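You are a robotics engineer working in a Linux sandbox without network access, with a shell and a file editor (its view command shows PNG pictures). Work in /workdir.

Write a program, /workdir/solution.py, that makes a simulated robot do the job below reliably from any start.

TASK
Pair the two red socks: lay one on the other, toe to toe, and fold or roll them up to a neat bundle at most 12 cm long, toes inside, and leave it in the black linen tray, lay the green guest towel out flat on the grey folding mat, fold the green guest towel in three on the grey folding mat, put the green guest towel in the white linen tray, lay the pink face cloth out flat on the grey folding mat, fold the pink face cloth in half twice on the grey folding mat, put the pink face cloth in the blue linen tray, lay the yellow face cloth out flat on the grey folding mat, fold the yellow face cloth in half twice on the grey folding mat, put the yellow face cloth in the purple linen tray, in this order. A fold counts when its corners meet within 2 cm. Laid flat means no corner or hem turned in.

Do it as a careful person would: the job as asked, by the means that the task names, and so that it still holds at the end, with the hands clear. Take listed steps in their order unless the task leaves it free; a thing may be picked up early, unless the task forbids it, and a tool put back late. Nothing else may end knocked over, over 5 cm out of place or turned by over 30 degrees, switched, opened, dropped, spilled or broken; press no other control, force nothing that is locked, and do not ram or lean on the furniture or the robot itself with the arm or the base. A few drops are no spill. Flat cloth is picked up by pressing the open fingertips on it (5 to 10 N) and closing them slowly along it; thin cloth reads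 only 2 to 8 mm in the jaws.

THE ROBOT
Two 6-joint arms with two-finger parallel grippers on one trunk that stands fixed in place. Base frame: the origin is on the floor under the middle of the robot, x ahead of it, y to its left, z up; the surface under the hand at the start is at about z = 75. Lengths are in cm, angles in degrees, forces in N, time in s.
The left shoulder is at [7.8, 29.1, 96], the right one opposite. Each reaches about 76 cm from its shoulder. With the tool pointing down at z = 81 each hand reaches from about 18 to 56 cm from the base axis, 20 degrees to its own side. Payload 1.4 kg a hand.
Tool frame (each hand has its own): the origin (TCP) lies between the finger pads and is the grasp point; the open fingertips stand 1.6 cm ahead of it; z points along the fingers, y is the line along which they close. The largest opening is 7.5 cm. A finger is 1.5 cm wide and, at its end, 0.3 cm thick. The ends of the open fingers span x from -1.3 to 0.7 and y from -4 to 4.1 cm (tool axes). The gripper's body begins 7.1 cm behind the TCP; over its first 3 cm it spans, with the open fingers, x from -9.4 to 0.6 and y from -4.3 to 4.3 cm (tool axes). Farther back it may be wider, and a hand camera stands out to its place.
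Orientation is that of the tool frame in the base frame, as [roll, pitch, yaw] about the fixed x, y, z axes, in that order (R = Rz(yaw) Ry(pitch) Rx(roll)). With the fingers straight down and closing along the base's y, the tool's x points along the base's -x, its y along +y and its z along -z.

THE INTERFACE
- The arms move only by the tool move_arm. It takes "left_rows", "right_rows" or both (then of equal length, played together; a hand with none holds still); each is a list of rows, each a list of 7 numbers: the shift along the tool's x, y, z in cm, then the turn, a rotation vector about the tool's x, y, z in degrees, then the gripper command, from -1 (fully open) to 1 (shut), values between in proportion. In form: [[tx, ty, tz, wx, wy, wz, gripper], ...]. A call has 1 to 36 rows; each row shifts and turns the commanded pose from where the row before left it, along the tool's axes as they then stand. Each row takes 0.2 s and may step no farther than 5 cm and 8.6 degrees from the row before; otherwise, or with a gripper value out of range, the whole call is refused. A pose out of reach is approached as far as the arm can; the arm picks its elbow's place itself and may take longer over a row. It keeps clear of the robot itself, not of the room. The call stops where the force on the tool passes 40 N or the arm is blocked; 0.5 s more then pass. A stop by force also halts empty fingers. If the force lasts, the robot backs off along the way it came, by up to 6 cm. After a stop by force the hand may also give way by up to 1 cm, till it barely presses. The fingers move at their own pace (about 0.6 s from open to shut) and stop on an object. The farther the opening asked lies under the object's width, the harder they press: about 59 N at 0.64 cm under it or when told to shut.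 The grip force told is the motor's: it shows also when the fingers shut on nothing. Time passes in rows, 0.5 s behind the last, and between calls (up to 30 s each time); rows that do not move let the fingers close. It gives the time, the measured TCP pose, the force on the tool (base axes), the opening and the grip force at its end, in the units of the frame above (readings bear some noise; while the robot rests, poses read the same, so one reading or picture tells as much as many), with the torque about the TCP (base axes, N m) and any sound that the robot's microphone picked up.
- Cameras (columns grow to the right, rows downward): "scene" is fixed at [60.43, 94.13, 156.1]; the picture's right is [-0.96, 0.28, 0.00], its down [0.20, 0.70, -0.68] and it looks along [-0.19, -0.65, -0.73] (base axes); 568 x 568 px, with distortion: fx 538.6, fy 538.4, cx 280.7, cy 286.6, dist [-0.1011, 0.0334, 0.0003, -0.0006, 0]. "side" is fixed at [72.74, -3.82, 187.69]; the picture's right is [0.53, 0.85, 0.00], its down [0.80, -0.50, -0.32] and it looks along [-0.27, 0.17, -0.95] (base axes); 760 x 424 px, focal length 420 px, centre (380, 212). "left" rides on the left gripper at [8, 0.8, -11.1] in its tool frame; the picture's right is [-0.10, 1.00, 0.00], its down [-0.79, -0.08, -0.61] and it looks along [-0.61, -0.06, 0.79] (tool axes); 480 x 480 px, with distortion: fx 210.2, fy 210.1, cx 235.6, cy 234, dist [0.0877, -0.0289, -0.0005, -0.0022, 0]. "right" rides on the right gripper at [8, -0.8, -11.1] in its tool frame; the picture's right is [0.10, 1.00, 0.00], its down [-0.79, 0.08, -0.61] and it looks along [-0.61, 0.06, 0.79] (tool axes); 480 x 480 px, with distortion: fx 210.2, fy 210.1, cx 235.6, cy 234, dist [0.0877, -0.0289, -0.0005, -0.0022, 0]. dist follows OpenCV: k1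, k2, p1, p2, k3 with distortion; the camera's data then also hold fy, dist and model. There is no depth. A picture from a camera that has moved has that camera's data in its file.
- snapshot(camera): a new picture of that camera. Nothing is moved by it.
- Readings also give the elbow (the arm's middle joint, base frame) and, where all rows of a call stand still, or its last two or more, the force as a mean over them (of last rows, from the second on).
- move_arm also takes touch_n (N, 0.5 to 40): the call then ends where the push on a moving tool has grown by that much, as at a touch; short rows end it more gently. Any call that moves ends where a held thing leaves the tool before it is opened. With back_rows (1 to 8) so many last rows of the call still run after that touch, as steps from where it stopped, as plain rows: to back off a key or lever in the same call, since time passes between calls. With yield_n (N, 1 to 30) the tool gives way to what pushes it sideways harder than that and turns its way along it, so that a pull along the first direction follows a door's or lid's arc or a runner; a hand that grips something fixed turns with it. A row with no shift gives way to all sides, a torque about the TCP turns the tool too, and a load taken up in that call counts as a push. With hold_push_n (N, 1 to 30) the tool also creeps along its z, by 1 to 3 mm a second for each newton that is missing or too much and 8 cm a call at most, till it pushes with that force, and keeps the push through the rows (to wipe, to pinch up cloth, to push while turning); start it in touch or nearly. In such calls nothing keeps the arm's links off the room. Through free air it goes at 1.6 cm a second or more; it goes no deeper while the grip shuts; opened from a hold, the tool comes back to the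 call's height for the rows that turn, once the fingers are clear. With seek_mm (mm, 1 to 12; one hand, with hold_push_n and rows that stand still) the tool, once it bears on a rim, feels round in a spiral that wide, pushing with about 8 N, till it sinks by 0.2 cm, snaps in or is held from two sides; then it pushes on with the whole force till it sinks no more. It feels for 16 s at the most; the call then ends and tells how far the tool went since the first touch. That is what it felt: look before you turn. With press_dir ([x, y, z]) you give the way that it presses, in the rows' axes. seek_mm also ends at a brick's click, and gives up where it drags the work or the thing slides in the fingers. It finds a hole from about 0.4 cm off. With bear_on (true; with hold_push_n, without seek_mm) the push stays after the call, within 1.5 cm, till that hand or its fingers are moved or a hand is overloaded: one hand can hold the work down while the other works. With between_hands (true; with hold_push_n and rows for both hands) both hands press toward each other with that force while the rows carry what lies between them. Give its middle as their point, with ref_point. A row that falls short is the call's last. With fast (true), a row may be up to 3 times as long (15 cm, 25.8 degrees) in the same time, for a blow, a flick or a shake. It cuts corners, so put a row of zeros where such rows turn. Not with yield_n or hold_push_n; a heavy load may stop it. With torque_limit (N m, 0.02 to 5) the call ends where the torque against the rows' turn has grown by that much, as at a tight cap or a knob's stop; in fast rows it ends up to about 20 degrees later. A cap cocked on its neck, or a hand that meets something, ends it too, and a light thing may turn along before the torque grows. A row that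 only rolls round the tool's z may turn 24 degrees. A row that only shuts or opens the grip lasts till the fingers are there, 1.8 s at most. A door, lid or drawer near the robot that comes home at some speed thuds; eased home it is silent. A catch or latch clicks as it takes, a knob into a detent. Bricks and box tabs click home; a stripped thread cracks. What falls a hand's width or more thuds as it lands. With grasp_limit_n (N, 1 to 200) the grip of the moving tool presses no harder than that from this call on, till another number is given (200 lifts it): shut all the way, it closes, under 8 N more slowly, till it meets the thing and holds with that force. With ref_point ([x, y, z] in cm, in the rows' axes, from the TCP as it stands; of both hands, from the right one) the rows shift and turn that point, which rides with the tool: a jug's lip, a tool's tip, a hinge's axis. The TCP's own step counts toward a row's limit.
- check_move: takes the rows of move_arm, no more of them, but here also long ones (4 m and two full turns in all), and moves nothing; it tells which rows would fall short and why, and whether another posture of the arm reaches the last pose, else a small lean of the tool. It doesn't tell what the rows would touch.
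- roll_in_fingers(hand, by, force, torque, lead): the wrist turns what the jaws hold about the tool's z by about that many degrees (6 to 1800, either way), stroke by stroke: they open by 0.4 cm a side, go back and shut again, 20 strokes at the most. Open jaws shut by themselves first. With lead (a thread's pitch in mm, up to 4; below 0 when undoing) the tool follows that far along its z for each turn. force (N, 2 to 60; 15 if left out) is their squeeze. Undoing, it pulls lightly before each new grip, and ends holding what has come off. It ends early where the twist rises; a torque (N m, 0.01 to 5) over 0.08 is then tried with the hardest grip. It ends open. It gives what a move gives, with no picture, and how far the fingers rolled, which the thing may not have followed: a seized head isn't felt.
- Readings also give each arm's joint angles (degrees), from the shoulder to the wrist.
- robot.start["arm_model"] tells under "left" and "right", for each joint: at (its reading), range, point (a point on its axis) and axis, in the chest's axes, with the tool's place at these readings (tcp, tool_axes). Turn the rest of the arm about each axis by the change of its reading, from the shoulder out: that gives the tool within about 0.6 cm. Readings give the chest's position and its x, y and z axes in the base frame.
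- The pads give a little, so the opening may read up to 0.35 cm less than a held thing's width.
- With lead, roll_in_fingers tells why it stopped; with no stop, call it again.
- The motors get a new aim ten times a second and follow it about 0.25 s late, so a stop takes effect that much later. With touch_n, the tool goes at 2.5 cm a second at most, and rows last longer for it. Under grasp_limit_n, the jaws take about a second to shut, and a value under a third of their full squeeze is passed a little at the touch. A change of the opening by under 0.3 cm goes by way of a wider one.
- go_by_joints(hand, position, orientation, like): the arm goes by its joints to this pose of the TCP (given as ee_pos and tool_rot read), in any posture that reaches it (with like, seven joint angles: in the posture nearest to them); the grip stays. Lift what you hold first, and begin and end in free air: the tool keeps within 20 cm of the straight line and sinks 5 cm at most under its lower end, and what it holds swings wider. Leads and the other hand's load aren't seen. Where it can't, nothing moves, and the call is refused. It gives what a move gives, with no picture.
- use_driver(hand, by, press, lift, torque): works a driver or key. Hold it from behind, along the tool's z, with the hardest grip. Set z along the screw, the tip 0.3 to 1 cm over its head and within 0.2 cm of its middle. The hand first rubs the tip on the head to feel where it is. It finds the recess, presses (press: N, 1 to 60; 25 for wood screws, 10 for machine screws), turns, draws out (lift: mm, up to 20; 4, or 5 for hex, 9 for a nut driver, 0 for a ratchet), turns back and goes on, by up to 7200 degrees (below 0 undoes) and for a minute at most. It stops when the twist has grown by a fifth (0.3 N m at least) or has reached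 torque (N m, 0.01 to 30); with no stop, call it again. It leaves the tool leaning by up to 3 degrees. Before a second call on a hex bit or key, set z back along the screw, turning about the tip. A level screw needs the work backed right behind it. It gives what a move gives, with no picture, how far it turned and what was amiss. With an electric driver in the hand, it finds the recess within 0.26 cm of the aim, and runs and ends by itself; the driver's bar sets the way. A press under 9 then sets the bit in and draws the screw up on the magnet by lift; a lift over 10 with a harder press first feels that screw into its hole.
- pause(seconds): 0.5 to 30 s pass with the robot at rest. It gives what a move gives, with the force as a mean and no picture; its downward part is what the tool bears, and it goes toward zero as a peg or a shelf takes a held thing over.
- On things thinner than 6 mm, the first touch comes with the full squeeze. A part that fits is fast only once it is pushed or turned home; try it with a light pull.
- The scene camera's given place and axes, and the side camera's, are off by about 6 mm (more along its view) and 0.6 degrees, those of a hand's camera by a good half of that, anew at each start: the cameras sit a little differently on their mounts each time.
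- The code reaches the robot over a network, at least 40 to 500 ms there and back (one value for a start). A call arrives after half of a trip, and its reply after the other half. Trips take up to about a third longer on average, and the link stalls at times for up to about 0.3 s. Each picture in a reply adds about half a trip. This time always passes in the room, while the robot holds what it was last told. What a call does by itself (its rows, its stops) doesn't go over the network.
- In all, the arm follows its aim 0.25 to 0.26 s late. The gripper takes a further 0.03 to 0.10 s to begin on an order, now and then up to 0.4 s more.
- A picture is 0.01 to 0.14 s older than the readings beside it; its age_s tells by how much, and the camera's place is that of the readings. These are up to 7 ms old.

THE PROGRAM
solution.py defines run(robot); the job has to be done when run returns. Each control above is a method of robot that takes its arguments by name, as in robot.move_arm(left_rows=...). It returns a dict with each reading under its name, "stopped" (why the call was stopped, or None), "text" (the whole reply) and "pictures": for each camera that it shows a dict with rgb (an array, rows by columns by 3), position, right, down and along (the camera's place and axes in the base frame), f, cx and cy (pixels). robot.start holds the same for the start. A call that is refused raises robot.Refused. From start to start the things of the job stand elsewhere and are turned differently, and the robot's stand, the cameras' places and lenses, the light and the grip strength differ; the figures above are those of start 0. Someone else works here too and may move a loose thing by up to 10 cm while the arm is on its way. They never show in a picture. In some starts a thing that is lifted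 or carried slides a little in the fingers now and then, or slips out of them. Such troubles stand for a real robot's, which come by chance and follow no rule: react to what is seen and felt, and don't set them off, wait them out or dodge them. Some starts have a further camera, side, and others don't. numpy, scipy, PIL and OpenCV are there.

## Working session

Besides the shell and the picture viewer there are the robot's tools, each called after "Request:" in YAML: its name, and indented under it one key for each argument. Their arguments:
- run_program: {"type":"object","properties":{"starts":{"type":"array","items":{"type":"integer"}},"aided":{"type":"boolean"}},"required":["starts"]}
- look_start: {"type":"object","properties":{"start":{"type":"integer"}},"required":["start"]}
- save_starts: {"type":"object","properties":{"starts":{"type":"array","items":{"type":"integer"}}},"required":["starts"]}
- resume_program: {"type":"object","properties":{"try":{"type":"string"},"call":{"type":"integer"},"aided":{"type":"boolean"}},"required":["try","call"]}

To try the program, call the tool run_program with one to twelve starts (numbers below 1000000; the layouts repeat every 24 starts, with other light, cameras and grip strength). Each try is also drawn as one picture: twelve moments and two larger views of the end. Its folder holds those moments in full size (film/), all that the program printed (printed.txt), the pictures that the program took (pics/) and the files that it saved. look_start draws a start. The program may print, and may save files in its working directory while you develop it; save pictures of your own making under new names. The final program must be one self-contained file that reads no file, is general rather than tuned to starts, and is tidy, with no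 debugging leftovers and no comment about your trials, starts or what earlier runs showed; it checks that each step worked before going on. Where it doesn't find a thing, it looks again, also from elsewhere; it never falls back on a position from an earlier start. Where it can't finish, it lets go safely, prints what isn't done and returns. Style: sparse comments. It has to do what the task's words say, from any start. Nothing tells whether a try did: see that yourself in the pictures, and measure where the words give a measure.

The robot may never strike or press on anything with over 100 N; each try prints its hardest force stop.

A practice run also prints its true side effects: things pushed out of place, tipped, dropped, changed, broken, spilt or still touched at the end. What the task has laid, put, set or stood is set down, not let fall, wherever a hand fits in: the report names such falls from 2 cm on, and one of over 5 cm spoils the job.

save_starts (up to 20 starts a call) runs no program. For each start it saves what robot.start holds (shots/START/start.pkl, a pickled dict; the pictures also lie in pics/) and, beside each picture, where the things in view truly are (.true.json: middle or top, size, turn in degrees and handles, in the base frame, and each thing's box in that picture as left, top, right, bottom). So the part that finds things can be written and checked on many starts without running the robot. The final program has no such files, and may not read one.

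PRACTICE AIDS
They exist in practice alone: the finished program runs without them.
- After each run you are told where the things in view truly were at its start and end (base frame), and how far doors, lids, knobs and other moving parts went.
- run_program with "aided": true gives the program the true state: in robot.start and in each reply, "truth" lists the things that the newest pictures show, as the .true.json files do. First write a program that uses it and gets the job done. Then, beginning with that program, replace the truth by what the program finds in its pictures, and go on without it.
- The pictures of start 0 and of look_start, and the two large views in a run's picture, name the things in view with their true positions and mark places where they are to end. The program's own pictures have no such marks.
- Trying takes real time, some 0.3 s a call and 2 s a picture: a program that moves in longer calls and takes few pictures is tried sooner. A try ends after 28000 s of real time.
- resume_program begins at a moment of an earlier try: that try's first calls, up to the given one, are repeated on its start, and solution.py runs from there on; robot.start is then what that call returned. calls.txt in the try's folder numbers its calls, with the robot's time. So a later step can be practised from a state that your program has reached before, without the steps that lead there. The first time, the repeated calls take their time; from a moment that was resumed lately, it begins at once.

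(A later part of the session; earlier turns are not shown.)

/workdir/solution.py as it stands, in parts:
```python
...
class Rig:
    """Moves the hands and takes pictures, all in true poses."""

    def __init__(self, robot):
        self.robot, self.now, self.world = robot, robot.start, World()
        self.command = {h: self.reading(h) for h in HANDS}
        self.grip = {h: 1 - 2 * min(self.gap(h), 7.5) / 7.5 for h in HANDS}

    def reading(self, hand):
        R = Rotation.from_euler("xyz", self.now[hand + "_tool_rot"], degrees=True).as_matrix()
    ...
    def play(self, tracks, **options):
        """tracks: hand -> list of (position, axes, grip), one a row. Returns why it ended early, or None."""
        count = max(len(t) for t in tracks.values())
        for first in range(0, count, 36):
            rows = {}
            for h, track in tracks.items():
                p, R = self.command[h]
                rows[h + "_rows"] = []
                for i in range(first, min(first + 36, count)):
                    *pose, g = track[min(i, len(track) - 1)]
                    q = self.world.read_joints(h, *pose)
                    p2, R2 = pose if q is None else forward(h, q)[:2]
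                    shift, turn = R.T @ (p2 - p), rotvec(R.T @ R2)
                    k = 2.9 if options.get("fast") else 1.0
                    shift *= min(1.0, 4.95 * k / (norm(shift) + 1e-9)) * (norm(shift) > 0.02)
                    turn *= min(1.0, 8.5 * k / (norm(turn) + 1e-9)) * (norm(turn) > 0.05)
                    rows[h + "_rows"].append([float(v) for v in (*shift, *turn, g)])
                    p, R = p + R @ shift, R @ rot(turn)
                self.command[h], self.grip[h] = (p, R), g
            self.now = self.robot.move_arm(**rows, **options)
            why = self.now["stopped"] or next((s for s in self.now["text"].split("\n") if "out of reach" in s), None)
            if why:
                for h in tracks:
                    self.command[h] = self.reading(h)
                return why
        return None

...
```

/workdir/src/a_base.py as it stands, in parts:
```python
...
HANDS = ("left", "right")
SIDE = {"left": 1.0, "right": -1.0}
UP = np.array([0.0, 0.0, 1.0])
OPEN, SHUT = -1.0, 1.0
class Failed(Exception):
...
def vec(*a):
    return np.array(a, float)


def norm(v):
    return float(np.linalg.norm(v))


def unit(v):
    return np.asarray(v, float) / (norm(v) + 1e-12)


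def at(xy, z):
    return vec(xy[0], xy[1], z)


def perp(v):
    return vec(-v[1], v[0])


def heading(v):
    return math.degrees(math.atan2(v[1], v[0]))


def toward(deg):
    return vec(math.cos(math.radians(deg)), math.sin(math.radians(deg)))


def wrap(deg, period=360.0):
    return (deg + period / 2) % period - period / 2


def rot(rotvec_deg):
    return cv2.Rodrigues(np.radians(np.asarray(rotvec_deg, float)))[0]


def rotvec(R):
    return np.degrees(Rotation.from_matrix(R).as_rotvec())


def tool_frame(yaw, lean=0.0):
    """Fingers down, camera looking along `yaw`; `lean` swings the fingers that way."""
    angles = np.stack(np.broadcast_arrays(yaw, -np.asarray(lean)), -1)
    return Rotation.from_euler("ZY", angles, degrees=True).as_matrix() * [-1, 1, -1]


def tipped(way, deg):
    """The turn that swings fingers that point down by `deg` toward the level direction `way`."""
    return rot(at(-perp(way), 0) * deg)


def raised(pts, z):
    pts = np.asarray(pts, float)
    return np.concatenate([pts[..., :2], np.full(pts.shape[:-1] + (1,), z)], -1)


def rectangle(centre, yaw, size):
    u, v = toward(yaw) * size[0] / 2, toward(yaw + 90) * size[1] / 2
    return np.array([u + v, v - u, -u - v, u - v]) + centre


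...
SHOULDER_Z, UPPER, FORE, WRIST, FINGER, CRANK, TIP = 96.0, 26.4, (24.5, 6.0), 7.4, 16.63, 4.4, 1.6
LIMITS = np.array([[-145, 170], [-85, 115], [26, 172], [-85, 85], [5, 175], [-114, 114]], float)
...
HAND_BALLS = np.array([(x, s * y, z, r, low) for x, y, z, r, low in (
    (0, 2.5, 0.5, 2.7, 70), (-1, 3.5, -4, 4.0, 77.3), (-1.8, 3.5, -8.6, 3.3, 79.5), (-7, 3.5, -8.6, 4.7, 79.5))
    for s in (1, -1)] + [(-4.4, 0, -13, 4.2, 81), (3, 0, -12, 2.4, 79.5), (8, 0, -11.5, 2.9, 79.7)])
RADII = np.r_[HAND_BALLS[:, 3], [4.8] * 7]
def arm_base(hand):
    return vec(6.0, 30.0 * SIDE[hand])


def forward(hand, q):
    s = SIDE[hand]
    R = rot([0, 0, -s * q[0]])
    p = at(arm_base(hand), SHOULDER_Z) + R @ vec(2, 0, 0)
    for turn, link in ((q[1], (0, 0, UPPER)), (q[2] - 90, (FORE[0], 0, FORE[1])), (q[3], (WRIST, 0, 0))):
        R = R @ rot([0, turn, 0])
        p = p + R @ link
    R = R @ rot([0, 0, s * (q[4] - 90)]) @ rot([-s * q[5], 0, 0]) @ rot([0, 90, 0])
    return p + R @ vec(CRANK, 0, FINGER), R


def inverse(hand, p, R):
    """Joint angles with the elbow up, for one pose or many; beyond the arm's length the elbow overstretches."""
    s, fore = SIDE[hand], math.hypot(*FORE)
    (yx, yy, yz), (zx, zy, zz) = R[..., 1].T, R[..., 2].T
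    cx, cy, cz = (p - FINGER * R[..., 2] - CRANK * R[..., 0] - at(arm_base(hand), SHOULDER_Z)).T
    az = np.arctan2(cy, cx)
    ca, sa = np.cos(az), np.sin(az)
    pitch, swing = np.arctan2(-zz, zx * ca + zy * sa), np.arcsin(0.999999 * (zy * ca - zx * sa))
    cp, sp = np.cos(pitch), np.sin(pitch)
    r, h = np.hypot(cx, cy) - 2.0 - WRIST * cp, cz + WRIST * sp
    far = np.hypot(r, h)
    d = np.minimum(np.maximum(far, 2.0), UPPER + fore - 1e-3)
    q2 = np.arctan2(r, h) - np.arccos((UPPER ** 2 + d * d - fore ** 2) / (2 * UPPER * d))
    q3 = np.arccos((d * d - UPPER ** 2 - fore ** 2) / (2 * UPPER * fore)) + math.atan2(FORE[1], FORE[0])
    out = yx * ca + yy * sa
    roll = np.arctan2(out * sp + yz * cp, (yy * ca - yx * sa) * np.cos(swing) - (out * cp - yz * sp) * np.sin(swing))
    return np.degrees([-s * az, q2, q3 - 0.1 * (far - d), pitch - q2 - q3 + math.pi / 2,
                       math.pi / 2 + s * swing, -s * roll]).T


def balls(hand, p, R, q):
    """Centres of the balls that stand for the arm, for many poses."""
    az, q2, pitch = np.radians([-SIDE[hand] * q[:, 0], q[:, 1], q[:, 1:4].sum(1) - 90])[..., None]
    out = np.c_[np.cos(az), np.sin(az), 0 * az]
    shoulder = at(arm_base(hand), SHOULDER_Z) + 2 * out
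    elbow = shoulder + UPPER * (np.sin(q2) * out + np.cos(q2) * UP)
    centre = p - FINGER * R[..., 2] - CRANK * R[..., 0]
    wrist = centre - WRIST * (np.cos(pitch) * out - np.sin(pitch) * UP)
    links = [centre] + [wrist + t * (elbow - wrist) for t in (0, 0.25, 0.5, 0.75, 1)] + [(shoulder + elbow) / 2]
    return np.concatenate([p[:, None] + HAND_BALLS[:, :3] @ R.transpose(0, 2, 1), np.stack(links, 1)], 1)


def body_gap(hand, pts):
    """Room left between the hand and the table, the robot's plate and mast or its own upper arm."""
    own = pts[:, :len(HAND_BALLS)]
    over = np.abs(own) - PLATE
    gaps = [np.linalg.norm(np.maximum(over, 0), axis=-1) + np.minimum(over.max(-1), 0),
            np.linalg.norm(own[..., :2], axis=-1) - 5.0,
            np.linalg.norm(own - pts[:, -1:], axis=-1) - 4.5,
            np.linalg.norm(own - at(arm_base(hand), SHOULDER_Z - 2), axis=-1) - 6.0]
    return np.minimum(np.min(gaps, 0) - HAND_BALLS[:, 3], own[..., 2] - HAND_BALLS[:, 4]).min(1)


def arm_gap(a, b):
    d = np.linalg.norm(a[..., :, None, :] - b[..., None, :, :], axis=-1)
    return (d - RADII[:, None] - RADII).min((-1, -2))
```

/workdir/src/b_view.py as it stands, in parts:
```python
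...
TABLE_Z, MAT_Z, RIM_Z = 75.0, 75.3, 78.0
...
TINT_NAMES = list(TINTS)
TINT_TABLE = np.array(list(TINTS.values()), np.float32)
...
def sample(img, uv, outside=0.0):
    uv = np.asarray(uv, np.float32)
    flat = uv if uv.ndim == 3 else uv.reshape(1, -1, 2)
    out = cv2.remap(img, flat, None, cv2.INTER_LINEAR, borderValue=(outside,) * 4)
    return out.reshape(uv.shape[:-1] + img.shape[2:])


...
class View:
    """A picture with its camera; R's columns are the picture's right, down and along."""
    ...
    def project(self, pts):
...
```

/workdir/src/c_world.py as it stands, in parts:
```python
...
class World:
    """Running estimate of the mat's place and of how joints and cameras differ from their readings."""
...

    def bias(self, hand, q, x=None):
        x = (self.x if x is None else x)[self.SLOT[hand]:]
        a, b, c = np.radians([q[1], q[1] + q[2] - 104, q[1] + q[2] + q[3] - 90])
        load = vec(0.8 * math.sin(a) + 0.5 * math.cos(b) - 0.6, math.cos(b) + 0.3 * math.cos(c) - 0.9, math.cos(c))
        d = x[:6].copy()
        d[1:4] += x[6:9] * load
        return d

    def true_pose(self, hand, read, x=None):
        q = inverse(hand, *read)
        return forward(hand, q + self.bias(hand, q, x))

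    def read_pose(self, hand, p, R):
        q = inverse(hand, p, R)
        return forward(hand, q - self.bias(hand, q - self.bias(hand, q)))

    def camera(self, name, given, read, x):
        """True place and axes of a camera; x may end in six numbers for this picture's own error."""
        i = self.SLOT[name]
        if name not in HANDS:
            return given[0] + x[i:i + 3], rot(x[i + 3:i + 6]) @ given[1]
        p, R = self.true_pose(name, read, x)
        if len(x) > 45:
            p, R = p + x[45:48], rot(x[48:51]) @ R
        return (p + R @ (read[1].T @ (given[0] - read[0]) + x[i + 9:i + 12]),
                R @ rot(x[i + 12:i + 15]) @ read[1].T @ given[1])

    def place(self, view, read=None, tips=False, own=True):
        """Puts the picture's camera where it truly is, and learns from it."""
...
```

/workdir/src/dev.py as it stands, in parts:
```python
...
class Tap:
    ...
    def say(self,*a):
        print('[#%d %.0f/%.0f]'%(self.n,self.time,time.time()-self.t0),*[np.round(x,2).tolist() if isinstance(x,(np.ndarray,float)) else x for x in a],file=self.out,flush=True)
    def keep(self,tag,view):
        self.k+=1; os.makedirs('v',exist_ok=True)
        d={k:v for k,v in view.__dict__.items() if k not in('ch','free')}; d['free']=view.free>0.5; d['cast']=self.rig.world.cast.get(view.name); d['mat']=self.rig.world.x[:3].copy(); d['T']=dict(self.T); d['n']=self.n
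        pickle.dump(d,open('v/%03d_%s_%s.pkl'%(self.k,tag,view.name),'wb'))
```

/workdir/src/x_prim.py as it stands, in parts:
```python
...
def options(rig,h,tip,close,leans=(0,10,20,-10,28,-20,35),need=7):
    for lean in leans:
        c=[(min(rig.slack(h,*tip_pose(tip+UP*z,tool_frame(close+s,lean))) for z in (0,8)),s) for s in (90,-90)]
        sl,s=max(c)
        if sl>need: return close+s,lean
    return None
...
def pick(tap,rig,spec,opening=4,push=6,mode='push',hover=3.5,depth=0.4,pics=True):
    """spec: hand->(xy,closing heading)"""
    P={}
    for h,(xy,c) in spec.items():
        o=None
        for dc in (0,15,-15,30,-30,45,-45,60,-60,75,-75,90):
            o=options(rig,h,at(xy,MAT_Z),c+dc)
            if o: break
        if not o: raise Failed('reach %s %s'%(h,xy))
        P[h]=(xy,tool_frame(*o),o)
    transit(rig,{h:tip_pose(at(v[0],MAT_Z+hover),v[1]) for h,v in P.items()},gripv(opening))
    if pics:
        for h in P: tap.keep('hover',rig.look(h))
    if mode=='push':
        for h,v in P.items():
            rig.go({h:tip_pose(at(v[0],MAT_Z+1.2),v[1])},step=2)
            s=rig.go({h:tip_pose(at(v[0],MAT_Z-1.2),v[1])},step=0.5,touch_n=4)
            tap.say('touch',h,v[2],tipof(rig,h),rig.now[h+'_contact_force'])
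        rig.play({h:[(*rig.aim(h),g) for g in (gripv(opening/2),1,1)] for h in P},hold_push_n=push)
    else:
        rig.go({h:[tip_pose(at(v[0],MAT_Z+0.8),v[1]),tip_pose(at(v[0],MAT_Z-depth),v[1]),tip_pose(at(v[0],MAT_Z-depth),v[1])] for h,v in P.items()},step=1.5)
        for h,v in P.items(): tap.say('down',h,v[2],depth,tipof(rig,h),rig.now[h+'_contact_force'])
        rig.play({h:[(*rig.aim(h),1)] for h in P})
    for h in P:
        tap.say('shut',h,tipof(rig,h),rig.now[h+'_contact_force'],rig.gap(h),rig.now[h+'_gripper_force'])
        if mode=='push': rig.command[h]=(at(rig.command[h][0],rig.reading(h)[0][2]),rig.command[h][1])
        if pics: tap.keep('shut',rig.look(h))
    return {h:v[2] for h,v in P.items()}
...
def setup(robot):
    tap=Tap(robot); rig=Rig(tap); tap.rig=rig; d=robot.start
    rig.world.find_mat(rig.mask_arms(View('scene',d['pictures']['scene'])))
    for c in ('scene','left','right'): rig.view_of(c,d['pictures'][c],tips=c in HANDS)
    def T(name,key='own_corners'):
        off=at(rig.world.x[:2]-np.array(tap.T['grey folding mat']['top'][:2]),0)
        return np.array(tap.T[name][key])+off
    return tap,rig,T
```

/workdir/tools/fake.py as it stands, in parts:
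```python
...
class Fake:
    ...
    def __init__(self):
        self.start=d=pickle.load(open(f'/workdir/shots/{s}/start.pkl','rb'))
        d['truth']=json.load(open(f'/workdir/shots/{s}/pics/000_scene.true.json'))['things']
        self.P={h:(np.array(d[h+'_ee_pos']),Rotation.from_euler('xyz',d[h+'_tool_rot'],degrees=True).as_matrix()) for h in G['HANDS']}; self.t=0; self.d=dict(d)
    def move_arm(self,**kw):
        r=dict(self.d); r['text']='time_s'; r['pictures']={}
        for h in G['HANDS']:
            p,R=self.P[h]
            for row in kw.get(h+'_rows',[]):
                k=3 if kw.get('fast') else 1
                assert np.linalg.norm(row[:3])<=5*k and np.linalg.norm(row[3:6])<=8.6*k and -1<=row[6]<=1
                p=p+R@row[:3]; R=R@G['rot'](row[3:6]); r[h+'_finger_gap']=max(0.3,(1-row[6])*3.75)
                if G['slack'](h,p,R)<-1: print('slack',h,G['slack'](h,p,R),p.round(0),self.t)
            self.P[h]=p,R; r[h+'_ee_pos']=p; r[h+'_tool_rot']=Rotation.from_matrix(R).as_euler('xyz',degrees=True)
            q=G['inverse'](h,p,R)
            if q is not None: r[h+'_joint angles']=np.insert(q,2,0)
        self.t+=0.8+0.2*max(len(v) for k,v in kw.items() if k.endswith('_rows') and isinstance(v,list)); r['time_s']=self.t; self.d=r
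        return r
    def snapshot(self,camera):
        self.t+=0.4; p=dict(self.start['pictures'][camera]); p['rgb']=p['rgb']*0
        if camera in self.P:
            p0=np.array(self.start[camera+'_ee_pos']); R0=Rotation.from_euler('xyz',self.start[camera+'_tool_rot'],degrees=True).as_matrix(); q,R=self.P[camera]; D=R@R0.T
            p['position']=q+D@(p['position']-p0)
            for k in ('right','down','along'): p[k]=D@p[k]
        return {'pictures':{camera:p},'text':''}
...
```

```bash
cd /workdir; python3 - <<'E'
s=open('src/a_base.py').read()
a=s.index("def forward"); b=s.index("def inverse")
s=s[:a]+'''def forward(hand, q):
    """TCP, tool axes and the centres of the arm's balls, for one set of joint angles or many."""
    s, j = SIDE[hand], np.radians(q).T[..., None]
    az, lift, pitch = -s * j[0], j[1] + j[2] - math.pi / 2, j[1] + j[2] + j[3] - math.pi / 2
    out = np.concatenate([np.cos(az), np.sin(az), 0 * az], -1)
    shoulder = at(arm_base(hand), SHOULDER_Z) + 2 * out
    elbow = shoulder + UPPER * (np.sin(j[1]) * out + np.cos(j[1]) * UP)
    wrist = elbow + np.cos(lift) * (FORE[0] * out + FORE[1] * UP) + np.sin(lift) * (FORE[1] * out - FORE[0] * UP)
    centre = wrist + WRIST * (np.cos(pitch) * out - np.sin(pitch) * UP)
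    R = (Rotation.from_euler("ZYZ", np.concatenate([az, pitch, s * (j[4] - math.pi / 2)], -1))
         * Rotation.from_euler("XY", np.concatenate([-s * j[5], 0 * az + math.pi / 2], -1))).as_matrix()
    p = centre + R @ vec(CRANK, 0, FINGER)
    links = [centre] + [wrist + t * (elbow - wrist) for t in (0, 0.25, 0.5, 0.75, 1)] + [(shoulder + elbow) / 2]
    return p, R, np.concatenate([p[..., None, :] + HAND_BALLS[:, :3] @ R.swapaxes(-1, -2), np.stack(links, -2)], -2)


'''+s[b:]
a=s.index("def balls"); b=s.index("def body_gap")
s=s[:a]+s[b:]
s=s.replace('''def body_gap(hand, pts):
    """Room left between the hand and the table, the robot's plate and mast or its own upper arm."""''','''def body_gap(hand, pts):
    """Room left between the hand and the robot's plate, its mast or the upper arm."""''')
s=s.replace("    return np.minimum(np.min(gaps, 0) - HAND_BALLS[:, 3], own[..., 2] - HAND_BALLS[:, 4]).min(1)","    return (np.min(gaps, 0) - HAND_BALLS[:, 3]).min(1)")
open('src/a_base.py','w').write(s)
s=open('src/c_world.py').read()
a=s.index("    def bias"); b=s.index("    def camera")
s=s[:a]+'''    def bias(self, hand, q, x=None):
        x = (self.x if x is None else x)[self.SLOT[hand]:]
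        j = np.radians(q).T
        a, b, c = j[1], j[1] + j[2] - math.radians(104), j[1] + j[2] + j[3] - math.pi / 2
        load = [0.8 * np.sin(a) + 0.5 * np.cos(b) - 0.6, np.cos(b) + 0.3 * np.cos(c) - 0.9, np.cos(c)]
        d = np.zeros_like(q) + x[:6]
        d[..., 1:4] += x[6:9] * np.array(load).T
        return d

    def true_pose(self, hand, read, x=None):
        q = inverse(hand, *read)
        return forward(hand, q + self.bias(hand, q, x))[:2]

    def read_joints(self, hand, p, R):
        q = inverse(hand, p, R)
        return q - self.bias(hand, q - self.bias(hand, q))

'''+s[b:]
open('src/c_world.py','w').write(s)
E
cat > src/d_rig.py <<'E'
# ---------------------------------------------------------------- motion

CRUISE_Z = 85.0
BLOCKED = 10.0  # plans that cost this much can't be carried out

# tilts (about x and y) and spins (about z) by which a carrying hand may depart from the axes wished for
OFFSETS = np.array(sorted(((x, y, spin) for x in range(-72, 73, 8) for y in range(-72, 73, 8) if math.hypot(x, y) < 73
                           for spin in (0, 15, -15, 30, -30, 50, -50, 75, -75)), key=norm), float)
OFFSET_TURNS = (Rotation.from_rotvec(OFFSETS * [1, 1, 0], degrees=True)
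                * Rotation.from_rotvec(OFFSETS * [0, 0, 1], degrees=True)).as_matrix()


def between(a, b, t):
    return a[0] + t * (b[0] - a[0]), a[1] @ rot(t * rotvec(a[1].T @ b[1]))


def other(hand):
    return HANDS[1 - HANDS.index(hand)]


def jaws(opening):
    return 1 - 2 * min(opening, 7.5) / 7.5


def tip_pose(tip, R):
    return tip - TIP * R[..., 2], R


def parked(hand):
    yaw = 55 * SIDE[hand]
    return at(arm_base(hand) + 22 * toward(yaw), 97), tool_frame(yaw)


class Rig:
    """Moves the hands and takes pictures, all in true poses."""

    def __init__(self, robot):
        self.robot, self.now, self.world = robot, robot.start, World()
        self.command = {h: self.reading(h) for h in HANDS}
        self.grip = {h: jaws(self.gap(h)) for h in HANDS}

    def reading(self, hand):
        R = Rotation.from_euler("xyz", self.now[hand + "_tool_rot"], degrees=True).as_matrix()
        return np.array(self.now[hand + "_ee_pos"], float), R

    def pose(self, hand):
        return self.world.true_pose(hand, self.reading(hand))

    def tip(self, hand):
        p, R = self.pose(hand)
        return p + TIP * R[:, 2]

    def aim(self, hand):
        return self.world.true_pose(hand, self.command[hand])

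    def gap(self, hand):
        return self.now[hand + "_finger_gap"]

    def force(self, hand):
        return np.array(self.now.get(hand + "_mean force", self.now[hand + "_contact_force"]), float)

    def mask_arms(self, view):
        for h in HANDS:
            p, R = self.reading(h)
            if h == view.name:
                view.free[310:, 60:440] = 0
                for s in (-1, 1):
                    y = self.gap(h) / 2
                    finger = [(1.3, y - 0.5, 1.9), (1.3, y + 0.9, 1.9), (1.0, y + 2.9, -5.5), (1.0, y - 0.5, -7),
                              (-5, y - 0.6, -7), (-1.5, y - 0.6, 1.6)]
                    uv = view.project(p + (np.array(finger) * [1, s, 1]) @ R.T)
                    cv2.fillConvexPoly(view.free, cv2.convexHull(uv[uv[:, 0] > -1e3].astype(np.int32)), 0.0)
                continue
            pts = forward(h, inverse(h, *self.pose(h)))[2]
            for uv, depth, r in zip(view.project(pts), (pts - view.pos) @ view.R[:, 2], RADII + 0.7):
                if depth > r and uv[0] > -1e3:
                    cv2.circle(view.free, (int(uv[0]), int(uv[1])), int(view.K[0, 0] * r / depth) + 2, 0.0, -1)
        return view

    def view_of(self, name, pic, **options):
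        view = self.mask_arms(View(name, pic))
        return self.world.place(view, self.reading(name) if name in HANDS else None, **options)

    def look(self, name, **options):
        return self.view_of(name, self.robot.snapshot(camera=name)["pictures"][name], **options)

    # planning

    def room(self, hand, p, R):
        """For many poses: the room left to joint limits, robot and table, and the arm's balls."""
        q = self.world.read_joints(hand, p, R)
        pts = forward(hand, q)[2]
        slack = np.minimum(q - LIMITS[:, 0], LIMITS[:, 1] - q).min(1)
        height = (p[:, 2:] + R[:, 2] @ HAND_BALLS[:, :3].T - HAND_BALLS[:, 4]).min(1)
        return np.min([slack / 4, body_gap(hand, pts) - 0.5, height], 0), pts

    def choose(self, wishes, rise=0.0):
        """wishes: hand -> (fingertip, axes to choose from, their costs). Returns the cost and each hand's choice."""
        ranked = []
        for h, (tip, Rs, cost) in wishes.items():
            room, pts = self.room(h, *tip_pose(tip, Rs))
            if rise:
                room = np.minimum(room, self.room(h, *tip_pose(tip + rise * UP, Rs))[0])
            cost = cost + (room < 0) * (BLOCKED - 5 * room) + 0.3 * np.clip(1.5 - room, 0, 1.5)
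            order = np.argsort(cost)[:50]
            ranked.append((order, cost[order], pts[order]))
        if len(ranked) == 1:
            return ranked[0][1][0], {h: ranked[0][0][0] for h in wishes}
        (ia, ca, a), (ib, cb, b) = ranked
        if arm_gap(a[0], b[0]) > 2.5:
            return ca[0] + cb[0], dict(zip(wishes, (ia[0], ib[0])))
        gap = arm_gap(a[:, None], b[None])
        total = ca[:, None] + cb + 0.6 * np.maximum(2.5 - gap, 0) + (gap < -0.5) * BLOCKED
        i, j = np.unravel_index(total.argmin(), total.shape)
        return total[i, j], dict(zip(wishes, (ia[i], ib[j])))

    def route(self, paths):
        """paths: hand -> list of (fingertip, axes wished for). Returns the worst cost and poses within reach."""
        poses, last, worst = {h: [] for h in paths}, {}, 0.0
        for stops in zip(*paths.values()):
            for count in (60, len(OFFSETS)):
                offsets, wishes = OFFSETS[:count], {}
                for h, (tip, R) in zip(paths, stops):
                    cost = ((offsets / [40, 40, 70]) ** 2).sum(1) + (((offsets - last.get(h, offsets)) / 40) ** 2).sum(1)
                    wishes[h] = (tip, OFFSET_TURNS[:count] @ R, cost)
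                cost, chosen = self.choose(wishes)
                if cost < 0.5:
                    break
            worst = max(worst, cost)
            for h, i in chosen.items():
                last[h] = OFFSETS[i]
                poses[h].append(tip_pose(wishes[h][0], wishes[h][1][i]))
        return worst, poses

    def swing(self, starts, goals):
        """Poses along the joints' straight way, kept high in between, and the least room on it."""
        t, poses, pts, room = np.linspace(0, 1, 13)[:, None], {}, [], 9.0
        for h in HANDS:
            a, b = starts[h], goals.get(h, starts[h])
            p, R, _ = forward(h, (1 - t) * inverse(h, *a) + t * inverse(h, *b))
            ramps = [end[0][2] + 1.5 * np.linalg.norm(p[:, :2] - end[0][:2], axis=1) for end in (a, b)]
            p[:, 2] = np.maximum(p[:, 2], np.minimum(np.minimum(*ramps), CRUISE_Z + TIP))
            left, balls = self.room(h, p, R)
            pts.append(balls)
            if h in goals:
                poses[h], room = list(zip(p, R))[1:], min(room, left[1:-1].min() - min(left[0], left[-1], 0) + 0.4)
        gap = arm_gap(*pts)
        return poses, min(room, gap[1:-1].min() - min(gap[0], gap[-1], 2.0) + 0.5)

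    # moving

    def play(self, tracks, **options):
        """tracks: hand -> list of (position, axes, grip), one a row. Returns why it ended early, or None."""
        count, k = max(len(t) for t in tracks.values()), 2.9 if options.get("fast") else 1.0
        for first in range(0, count, 36):
            rows = {}
            for h, track in tracks.items():
                p, R = self.command[h]
                rows[h + "_rows"] = []
                for i in range(first, min(first + 36, count)):
                    *pose, g = track[min(i, len(track) - 1)]
                    p2, R2, _ = forward(h, self.world.read_joints(h, *pose))
                    shift, turn = R.T @ (p2 - p), rotvec(R.T @ R2)
                    shift *= min(1.0, 4.95 * k / (norm(shift) + 1e-9)) * (norm(shift) > 0.02)
                    turn *= min(1.0, 8.5 * k / (norm(turn) + 1e-9)) * (norm(turn) > 0.05)
                    rows[h + "_rows"].append([float(v) for v in (*shift, *turn, g)])
                    p, R = p + R @ shift, R @ rot(turn)
                self.command[h], self.grip[h] = (p, R), g
            self.now = self.robot.move_arm(**rows, **options)
            why = self.now["stopped"] or next((s for s in self.now["text"].split("\n") if "out of reach" in s), None)
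            if why:
                for h in tracks:
                    self.command[h] = self.reading(h)
                return why
        return None

    def go(self, poses, step=4.0, grip=None, turn=8.0, **options):
        """Straight through each hand's list of poses, at `step` cm a row at most; the hands pass theirs together."""
        ways = {h: [self.aim(h)] + (p if isinstance(p, list) else [p]) for h, p in poses.items()}
        legs = np.max([[max(norm(b[0] - a[0]) / step, norm(rotvec(a[1].T @ b[1])) / turn, 1e-3)
                        for a, b in zip(way, way[1:])] for way in ways.values()], 0)
        clock = np.r_[0, np.cumsum(legs)]
        stops = np.interp(np.linspace(0, clock[-1], math.ceil(clock[-1]) + 1)[1:], clock, np.arange(len(clock)) - 1e-9)
        return self.play({h: [(*between(way[int(s)], way[int(s) + 1], s % 1), self.grip[h] if grip is None else grip)
                              for s in stops] for h, way in ways.items()}, **options)

    def hold_still(self, grips, **options):
        """grips: hand -> gripper command for each row."""
        return self.play({h: [(*self.aim(h), g) for g in gs] for h, gs in grips.items()}, **options)

    def carry(self, paths, step=3.5, **options):
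        return self.go(self.route(paths)[1], step, **options)

    def travel(self, goals, grip=OPEN):
        """Takes empty hands to their goals; a hand without one stands aside."""
        here, aside = {h: self.aim(h) for h in HANDS}, {h: parked(h) for h in HANDS}
        goals = {**aside, **goals}
        plans = [[goals]] + [[{h: goals[h]}, goals] for h in HANDS] + [[{h: aside[h]}, goals] for h in HANDS]
        best = (-1e9, None)
        for plan in plans + [[aside, goals]] + [[{h: aside[h]}, aside, {h: goals[h]}, goals] for h in HANDS]:
            state, legs = dict(here), []
            for leg in plan:
                leg = {h: g for h, g in leg.items() if norm(g[0] - state[h][0]) + norm(g[1] - state[h][1]) > 0.05
                       and not (g is aside[h] and norm(g[0] - state[h][0]) < 3)}
                if leg:
                    legs.append(self.swing(state, leg))
                    state.update(leg)
            room = min((leg[1] for leg in legs), default=0.0)
            if room > best[0]:
                best = (room, legs)
            if room >= 0:
                break
        for poses, _ in best[1]:
            why = self.go(poses, 9.0, grip, 18.0, fast=True)
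            if why:
                return why
        return None
E
```

```text
(no output)
```

```bash
cd /workdir; cat > src/e_see.py <<'E'
# ---------------------------------------------------------------- shapes

CLOTH_Z = 75.7
STEP = 0.25  # spacing of an outline's points


def cross(a, b):
    return a[..., 0] * b[..., 1] - a[..., 1] * b[..., 0]


def line_through(pts):
    mid = pts.mean(0)
    along = np.linalg.svd(pts - mid, full_matrices=False)[2][0]
    return mid, along * (1 if along @ (pts[-1] - pts[0]) >= 0 else -1)


def meeting(a, b):
    return a[0] + a[1] * cross(b[0] - a[0], b[1]) / (cross(a[1], b[1]) + 1e-9)


def likeness(ch, colour):
    """1 at the colour's own tint, -1 at any other."""
    own = TINT_TABLE[TINT_NAMES.index(colour)]
    ways = [own - t for name, t in zip(TINT_NAMES, TINT_TABLE) if name != colour]
    return np.clip(np.min([1 + (ch[..., :2] - own) @ w * (2 / (w @ w)) for w in ways], 0), -1, 1)


class Patch:
    """A square of the table from above: over 0 where it has the colour, under 0 where not, 0 where unseen."""

    def __init__(self, views, colour, centre, half, z=CLOTH_Z, cell=0.2):
        self.origin, self.cell, self.views = centre - half, cell, views
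        grid = raised(self.origin + cell * np.indices((round(2 * half / cell) + 1,) * 2).transpose(1, 2, 0), z)
        total, weight = np.zeros((2,) + grid.shape[:2])
        for view in views:
            uv = view.project(grid)
            w = (sample(view.free, uv) > 0.99) * (view.K[0, 0] * (view.pos[2] - z) / ((grid - view.pos) ** 2).sum(-1)) ** 6
            total, weight = total + w * likeness(sample(view.ch, uv), colour), weight + w
        self.seen = weight > 0
        self.value = (total / np.maximum(weight, 1e-12)).astype(np.float32)

    def at(self, pts):
        return sample(self.value, ((pts - self.origin) / self.cell)[..., ::-1])

    def outlines(self, least=12.0):
        """The pieces of that colour, largest first."""
        disc = cv2.getStructuringElement(cv2.MORPH_ELLIPSE, (3, 3))
        mask = cv2.morphologyEx((cv2.GaussianBlur(self.value, (0, 0), 0.6) > 0.02).astype(np.uint8), cv2.MORPH_OPEN, disc)
        labels, count = ndimage.label(mask)
        sizes = np.bincount(labels.ravel())[1:] * self.cell ** 2
        return [Outline(self, ndimage.binary_fill_holes(labels == k + 1)) for k in np.argsort(-sizes) if sizes[k] > least]

    def shift_to(self, close, point, radius=4.5, reach=3.0):
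        """How far what lies around `point` has moved in a closer look, and how much is then left unexplained."""
        around = np.mgrid[-radius:radius + 0.1:0.3, -radius:radius + 0.1:0.3].reshape(2, -1).T
        around = around[np.linalg.norm(around, axis=1) < radius] + point
        shifts = np.mgrid[-reach:reach + 0.01:0.15, -reach:reach + 0.01:0.15].reshape(2, -1).T
        now, before = np.clip(2 * close.at(around), -1, 1), np.clip(2 * self.at(around - shifts[:, None]), -1, 1)
        off = (np.abs(now) * (now - before) ** 2).sum(1) / (4 * np.abs(now).sum() + 1e-6)
        k = (off + 0.006 * (shifts ** 2).sum(1)).argmin()
        return shifts[k], off[k]


class Corner:
    """A point where an outline turns sharply outward."""

    def __init__(self, outline, i):
        P, self.index = np.roll(outline.pts, -i, 0), i
        sides = [P[-3:-13:-1], P[3:13]]
        lines = [line_through(s) for s in sides]
        apex = meeting(*lines)
        self.blunt = norm(apex - P[0])
        self.point = P[0] + (apex - P[0]) * min(1.0, 0.3 / (self.blunt + 1e-6))
        self.angle = (heading(lines[0][1]) - heading(lines[1][1])) % 360
        self.out = heading(lines[1][1]) + self.angle / 2 + 180
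        self.angles = [(heading(P[-k] - P[0]) - heading(P[k] - P[0])) % 360 for k in (3, 6, 12, 22)]
        self.runs = sorted(STEP * int(np.argmax(np.r_[np.abs(cross(way[3:60] - mid, along)) > 0.5, True]))
                           for way, (mid, along) in zip((P[::-1], P), lines))
        self.chance = 0.0


class Outline:
    """The border of a piece, counter-clockwise."""

    def __init__(self, patch, mask):
        self.patch, self.cells = patch, patch.origin + patch.cell * np.argwhere(mask)
        self.area, self.centre = len(self.cells) * patch.cell ** 2, self.cells.mean(0)
        hidden = np.pad(~patch.seen, 1, constant_values=True)
        self.hidden = patch.origin + patch.cell * np.argwhere(mask & ndimage.binary_dilation(hidden, iterations=2)[1:-1, 1:-1])
        ring = max(cv2.findContours(mask.astype(np.uint8), cv2.RETR_EXTERNAL, cv2.CHAIN_APPROX_NONE)[0], key=len)
        ring = ndimage.gaussian_filter1d(patch.origin + patch.cell * ring[:, 0, ::-1], 1.0, axis=0, mode="wrap")
        ring = ring[::1 if cross(ring, np.roll(ring, -1, 0)).sum() > 0 else -1]
        ring = np.r_[ring, ring[:1]]
        run = np.r_[0, np.cumsum(np.linalg.norm(np.diff(ring, axis=0), axis=1))]
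        marks = np.linspace(0, run[-1], max(48, round(run[-1] / STEP)), endpoint=False)
        self.pts = np.stack([np.interp(marks, run, ring[:, k]) for k in range(2)], 1)

    def corners(self):
        P, turn = self.pts, 0
        for k in (4, 9):
            a, b = P - np.roll(P, k, 0), np.roll(P, -k, 0) - P
            turn = turn + np.degrees(np.arctan2(cross(a, b), (a * b).sum(1))) / 2
        peaks = np.flatnonzero((turn == ndimage.maximum_filter1d(turn, 13, mode="wrap")) & (turn > 30))
        return [Corner(self, i) for i in peaks]

    def distance(self, pts):
        return np.linalg.norm(np.asarray(pts)[..., None, :] - self.pts, axis=-1).min(-1)

    def quad(self):
        """The four straight sides that fit best, as corners counter-clockwise."""
        (x, y), size, yaw = cv2.minAreaRect(self.pts.astype(np.float32))
        corners = rectangle(vec(x, y), yaw, size)
        for reach in (2.0, 0.7):
            lines = []
            for a, b in zip(corners, np.roll(corners, -1, 0)):
                along, rel = unit(b - a), self.pts - a
                t = rel @ along / (norm(b - a) + 1e-6)
                near = (t > 0.08) & (t < 0.92) & (np.abs(cross(along, rel)) < reach)
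                line = line_through(self.pts[near][np.argsort(t[near])]) if near.sum() > 0.4 * norm(b - a) / STEP > 2 else None
                lines.append(line or (a, along))
            corners = np.array([meeting(lines[k - 1], lines[k]) for k in range(4)])
        return corners

    def misfit(self, corners):
        """How far the outline strays from a polygon."""
        return float(self.distance(np.linspace(corners, np.roll(corners, -1, 0), 25, endpoint=False)).max())


def sides(corners):
    return np.linalg.norm(np.roll(corners, -1, 0) - corners, axis=1)


class Sock:
    """A flat sock: the middles of toe, bend and cuff, and the ways that foot and leg point."""

    def __init__(self, outline):
        self.outline, P, cells = outline, outline.pts, outline.cells
        span = np.linalg.norm(P[:, None] - P, axis=-1)
        i, j = np.unravel_index(span.argmax(), span.shape)
        chord, mid = unit(P[j] - P[i]), (P[i] + P[j]) / 2
        limbs = [cells[s * (cells - mid) @ chord > 2.5] for s in (1, -1)]
        for _ in range(2):
            lines = [line_through(limb) for limb in limbs]
            lines = [(m, way * np.sign(way @ (m - mid))) for m, way in lines]
            self.bend = meeting(*lines) if abs(cross(lines[0][1], lines[1][1])) > 0.25 else outline.centre
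            limbs = [cells[(cells - self.bend) @ way > 3] for _, way in lines]
        ends = []
        for limb, (m, way) in zip(limbs, lines):
            t = (limb - m) @ way
            last = limb[t > t.max() - 3].mean(0)
            ends.append(((t > t.max() - 1.3).sum(), last + way * (t.max() - (last - m) @ way), way))
        (_, self.toe, self.foot), (_, self.cuff, self.leg) = sorted(ends, key=lambda e: e[0])
        self.length = norm(self.toe - self.bend) + norm(self.cuff - self.bend)
E
cat > src/f_hands.py <<'E'
# ---------------------------------------------------------------- handling cloth

HOVER = 4.0
EMPTY_GAP = 0.09


class Spot:
    """Where to pinch: one finger lands on `point`, the other `opening` farther toward the heading `out`."""

    def __init__(self, point, out, give=15, opening=3.6, ends=None, turn=0.0):
        self.point, self.out, self.give, self.opening = point, out, give, opening
        self.ends, self.turn = point if ends is None else ends, turn

    def choices(self, hand):
        """Fingertip places, axes, costs and closing headings."""
        off, side, lean = (a.ravel() for a in np.meshgrid(
            np.linspace(-self.give, self.give, 2 * math.ceil(self.give / 12) + 1), (90, -90),
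            (0, 7, -7, 14, -14, 21, -21, 27, 32, 37, 41)))
        out = self.out + off
        yaw, ways = out + side, np.c_[np.cos(np.radians(out)), np.sin(np.radians(out))]
        twist = wrap(yaw - heading(self.point - arm_base(hand)))
        later = twist + self.turn - off + heading(self.point - arm_base(hand)) - heading(self.ends - arm_base(hand))
        cost = (0.5 * (off / max(self.give, 12)) ** 2 + (lean / 35) ** 2 + (twist / 200) ** 2
                + (np.maximum(np.abs(later) - 95, 0) / 40) ** 2)
        return raised(self.point + ways * self.opening / 2, MAT_Z), tool_frame(yaw, lean), cost, out


class Hands(Rig):
    """Looks at cloth, pinches it and lets it go."""

    def __init__(self, robot):
        super().__init__(robot)
        self.held, self.looks = {}, {h: 0 for h in HANDS}

    def viewpoint(self, pts, hands=HANDS):
        """The hand and pose that show these places best."""
        yaw, lean, z = (a.ravel() for a in np.meshgrid(np.arange(-150, 151, 15.0), (0, 6, 12, 19, 27, 36), (104, 101, 97)))
        Rs, ahead = tool_frame(yaw, lean), np.c_[np.cos(np.radians(yaw)), np.sin(np.radians(yaw))]
        camera = Rs @ vec(8, 0, -11.1 - TIP)
        near, far = ((z - TIP + camera[:, 2] - MAT_Z) * np.tan(np.radians(lean + a)) for a in (-7, 28))
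        across = ahead[:, ::-1] * [-1, 1]
        u, v = ahead @ pts.T, across @ pts.T
        place = (ahead * (u.max(1) + u.min(1) - near - far)[:, None] + across * (v.max(1) + v.min(1))[:, None]) / 2
        tips = np.c_[place - camera[:, :2], z - TIP]
        cost = 0.25 * np.maximum(np.ptp(u, axis=1) - (far - near), 0) + (lean / 20) ** 2 + (104 - z) / 20
        options = []
        for h in hands:
            turn = np.degrees(np.arccos(np.clip(((Rs * self.aim(h)[1]).sum((1, 2)) - 1) / 2, -1, 1)))
            effort = turn / 300 + np.linalg.norm(tips - self.aim(h)[0], axis=1) / 120
            total, chosen = self.choose({h: (tips, Rs, cost + effort)})
            options.append((total, h, tip_pose(tips[chosen[h]], Rs[chosen[h]])))
        return min(options, key=lambda o: o[0])[1:]

    def view_over(self, pts, hands=HANDS):
        hand, pose = self.viewpoint(pts, hands)
        self.travel({hand: pose})
        self.looks[hand] += 1
        return self.look(hand, tips=self.looks[hand] < 3 and self.gap(hand) > 7.3)

    def search(self, colour):
        """Pieces of that colour anywhere on the table, from the fixed cameras or else from the hands."""
        middle = self.world.x[:2] + vec(8, 8)
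        views = [self.look("scene")]
        for shift in (None, (0, 0), (26, 18), (26, -18), (0, -34), (0, 42), (30, 40)):
            if shift is not None:
                views.append(self.view_over(rectangle(self.world.x[:2] + shift, 0, (26, 36))))
            found = [o for o in Patch(views, colour, middle, 58, CLOTH_Z + 1, 0.5).outlines(20)
                     if 12 < o.centre[0] < 80 and o.centre[1] < middle[1] + 52]
            if found:
                return found
        raise Failed(f"can't find anything {colour}")

    def survey(self, colour, around=None, z=CLOTH_Z):
        """Whole outlines of the pieces of that colour, looked for first around the given places."""
        for attempt in range(3):
            if around is None or attempt:
                found = self.search(colour)
                around = np.concatenate([o.pts for o in found if o.area > 0.4 * found[0].area])
            views, centre, focus = [], (around.max(0) + around.min(0)) / 2, around
            for _ in range(3):
                views.append(self.view_over(focus))
                found = Patch(views, colour, centre, 36, z).outlines()
                found = [o for o in found if o.area > 0.25 * found[0].area and o.distance(around).min() < 15]
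                hidden = [o.hidden for o in found if len(o.hidden) > 3]
                if not hidden:
                    break
                focus = np.concatenate([h + d for h in hidden for d in rectangle(vec(0, 0), 0, (10, 10))])
            if found:
                self.robot.keep(colour, views, found)  #DEV
                return found
        raise Failed(f"can't get a look at anything {colour}")

    def plan_pinch(self, spots):
        """The cost, and for each hand its fingertip place, axes and closing heading."""
        choices = {h: spot.choices(h) for h, spot in spots.items()}
        cost, chosen = self.choose({h: c[:3] for h, c in choices.items()}, rise=HOVER)
        return cost, {h: (choices[h][0][i], choices[h][1][i], choices[h][3][i]) for h, i in chosen.items()}

    def pinch(self, colour, outline, spots, hover=HOVER, push=7.0, grip=SHUT):
        """Pinches all the spots after a close look at each. False if the cloth has moved or a hand stays empty."""
        cost, plan = self.plan_pinch(spots)
        if cost >= BLOCKED or self.travel({h: tip_pose(tip + hover * UP, R) for h, (tip, R, _) in plan.items()}):
            self.robot.say("pinch blocked", cost)  #DEV
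            return False
        downs, self.held = {}, {}
        for h, (tip, R, out) in plan.items():
            close = Patch([self.look(h, own=False)], colour, tip[:2], 8)
            shift, off = outline.patch.shift_to(close, tip[:2])
            self.robot.keep("close", close.views, [])  #DEV
            self.robot.say("close", h, shift, off, "yaw/lean", heading(-R[:, 0]), math.degrees(math.acos(-R[2, 2])))  #DEV
            if off > 0.15:
                return False
            self.command[h] = self.reading(h)
            downs[h] = [(*tip_pose(tip + at(shift, z), R), jaws(spots[h].opening))
                        for z in (hover * 0.75, hover * 0.5, 1.0, 0.2)]
            self.held[h] = Grip(R, out, shift)
        if self.play(downs):
            self.let_go(spots)
            return False
        self.robot.say("down", *[x for h in spots for x in (self.tip(h), self.force(h))])  #DEV
        self.hold_still({h: [self.grip[h]] * 3 + [(self.grip[h] + grip) / 2, grip, grip] for h in spots}, hold_push_n=push)
        for h in spots:
            p, R = self.reading(h)
            self.command[h] = ((p + self.command[h][0]) / 2 * [1, 1, 0] + (p[2] - 0.4) * UP, self.command[h][1])
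            self.held[h].tip = self.tip(h)
        self.robot.say("shut", *[x for h in spots for x in (self.tip(h), self.force(h), self.gap(h), self.now[h + "_gripper_force"])])  #DEV
        if not self.holding(spots):
            self.let_go(spots)
            return False
        return True

    def holding(self, hands):
        return all(self.gap(h) > EMPTY_GAP for h in hands)

    def let_go(self, hands, opening=3.0, away=(0.0, 0.0), rise=5.0):
        tracks = {}
        for h in hands:
            (p, R), g = self.aim(h), min(self.grip[h], jaws(opening + self.gap(h) * (self.grip[h] > 0.5)))
            tracks[h] = [(p, R, g)] + [(p + at(np.multiply(away, min(1, 2 * t)), rise * t), R, g) for t in (0.2, 0.55, 1)]
        self.play(tracks)
        self.held = {}


class Grip:
    """How a hand took hold: its axes, the heading toward the cloth's edge, and what the close look corrected."""

    def __init__(self, axes, out, shift):
        self.axes, self.out, self.shift, self.tip = axes, out, shift, None

    def turned(self, deg):
        return rot([0, 0, deg]) @ tool_frame(heading(perp(self.axes[:2, 1]) * -1))
E
python3 - <<'E'
exec(open('/workdir/src/a_base.py').read())
R=tool_frame(30,20); print(R, heading(-perp(R[:2,1])))
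print(tipped(toward(0),20)@tool_frame(0)[:,2])
E
```

```text
[[-0.81379768 -0.5         0.29619813]
 [-0.46984631  0.8660254   0.17101007]
 [-0.34202014  0.         -0.93969262]] 29.999999999999996
[ 0.34202014  0.         -0.93969262]
```

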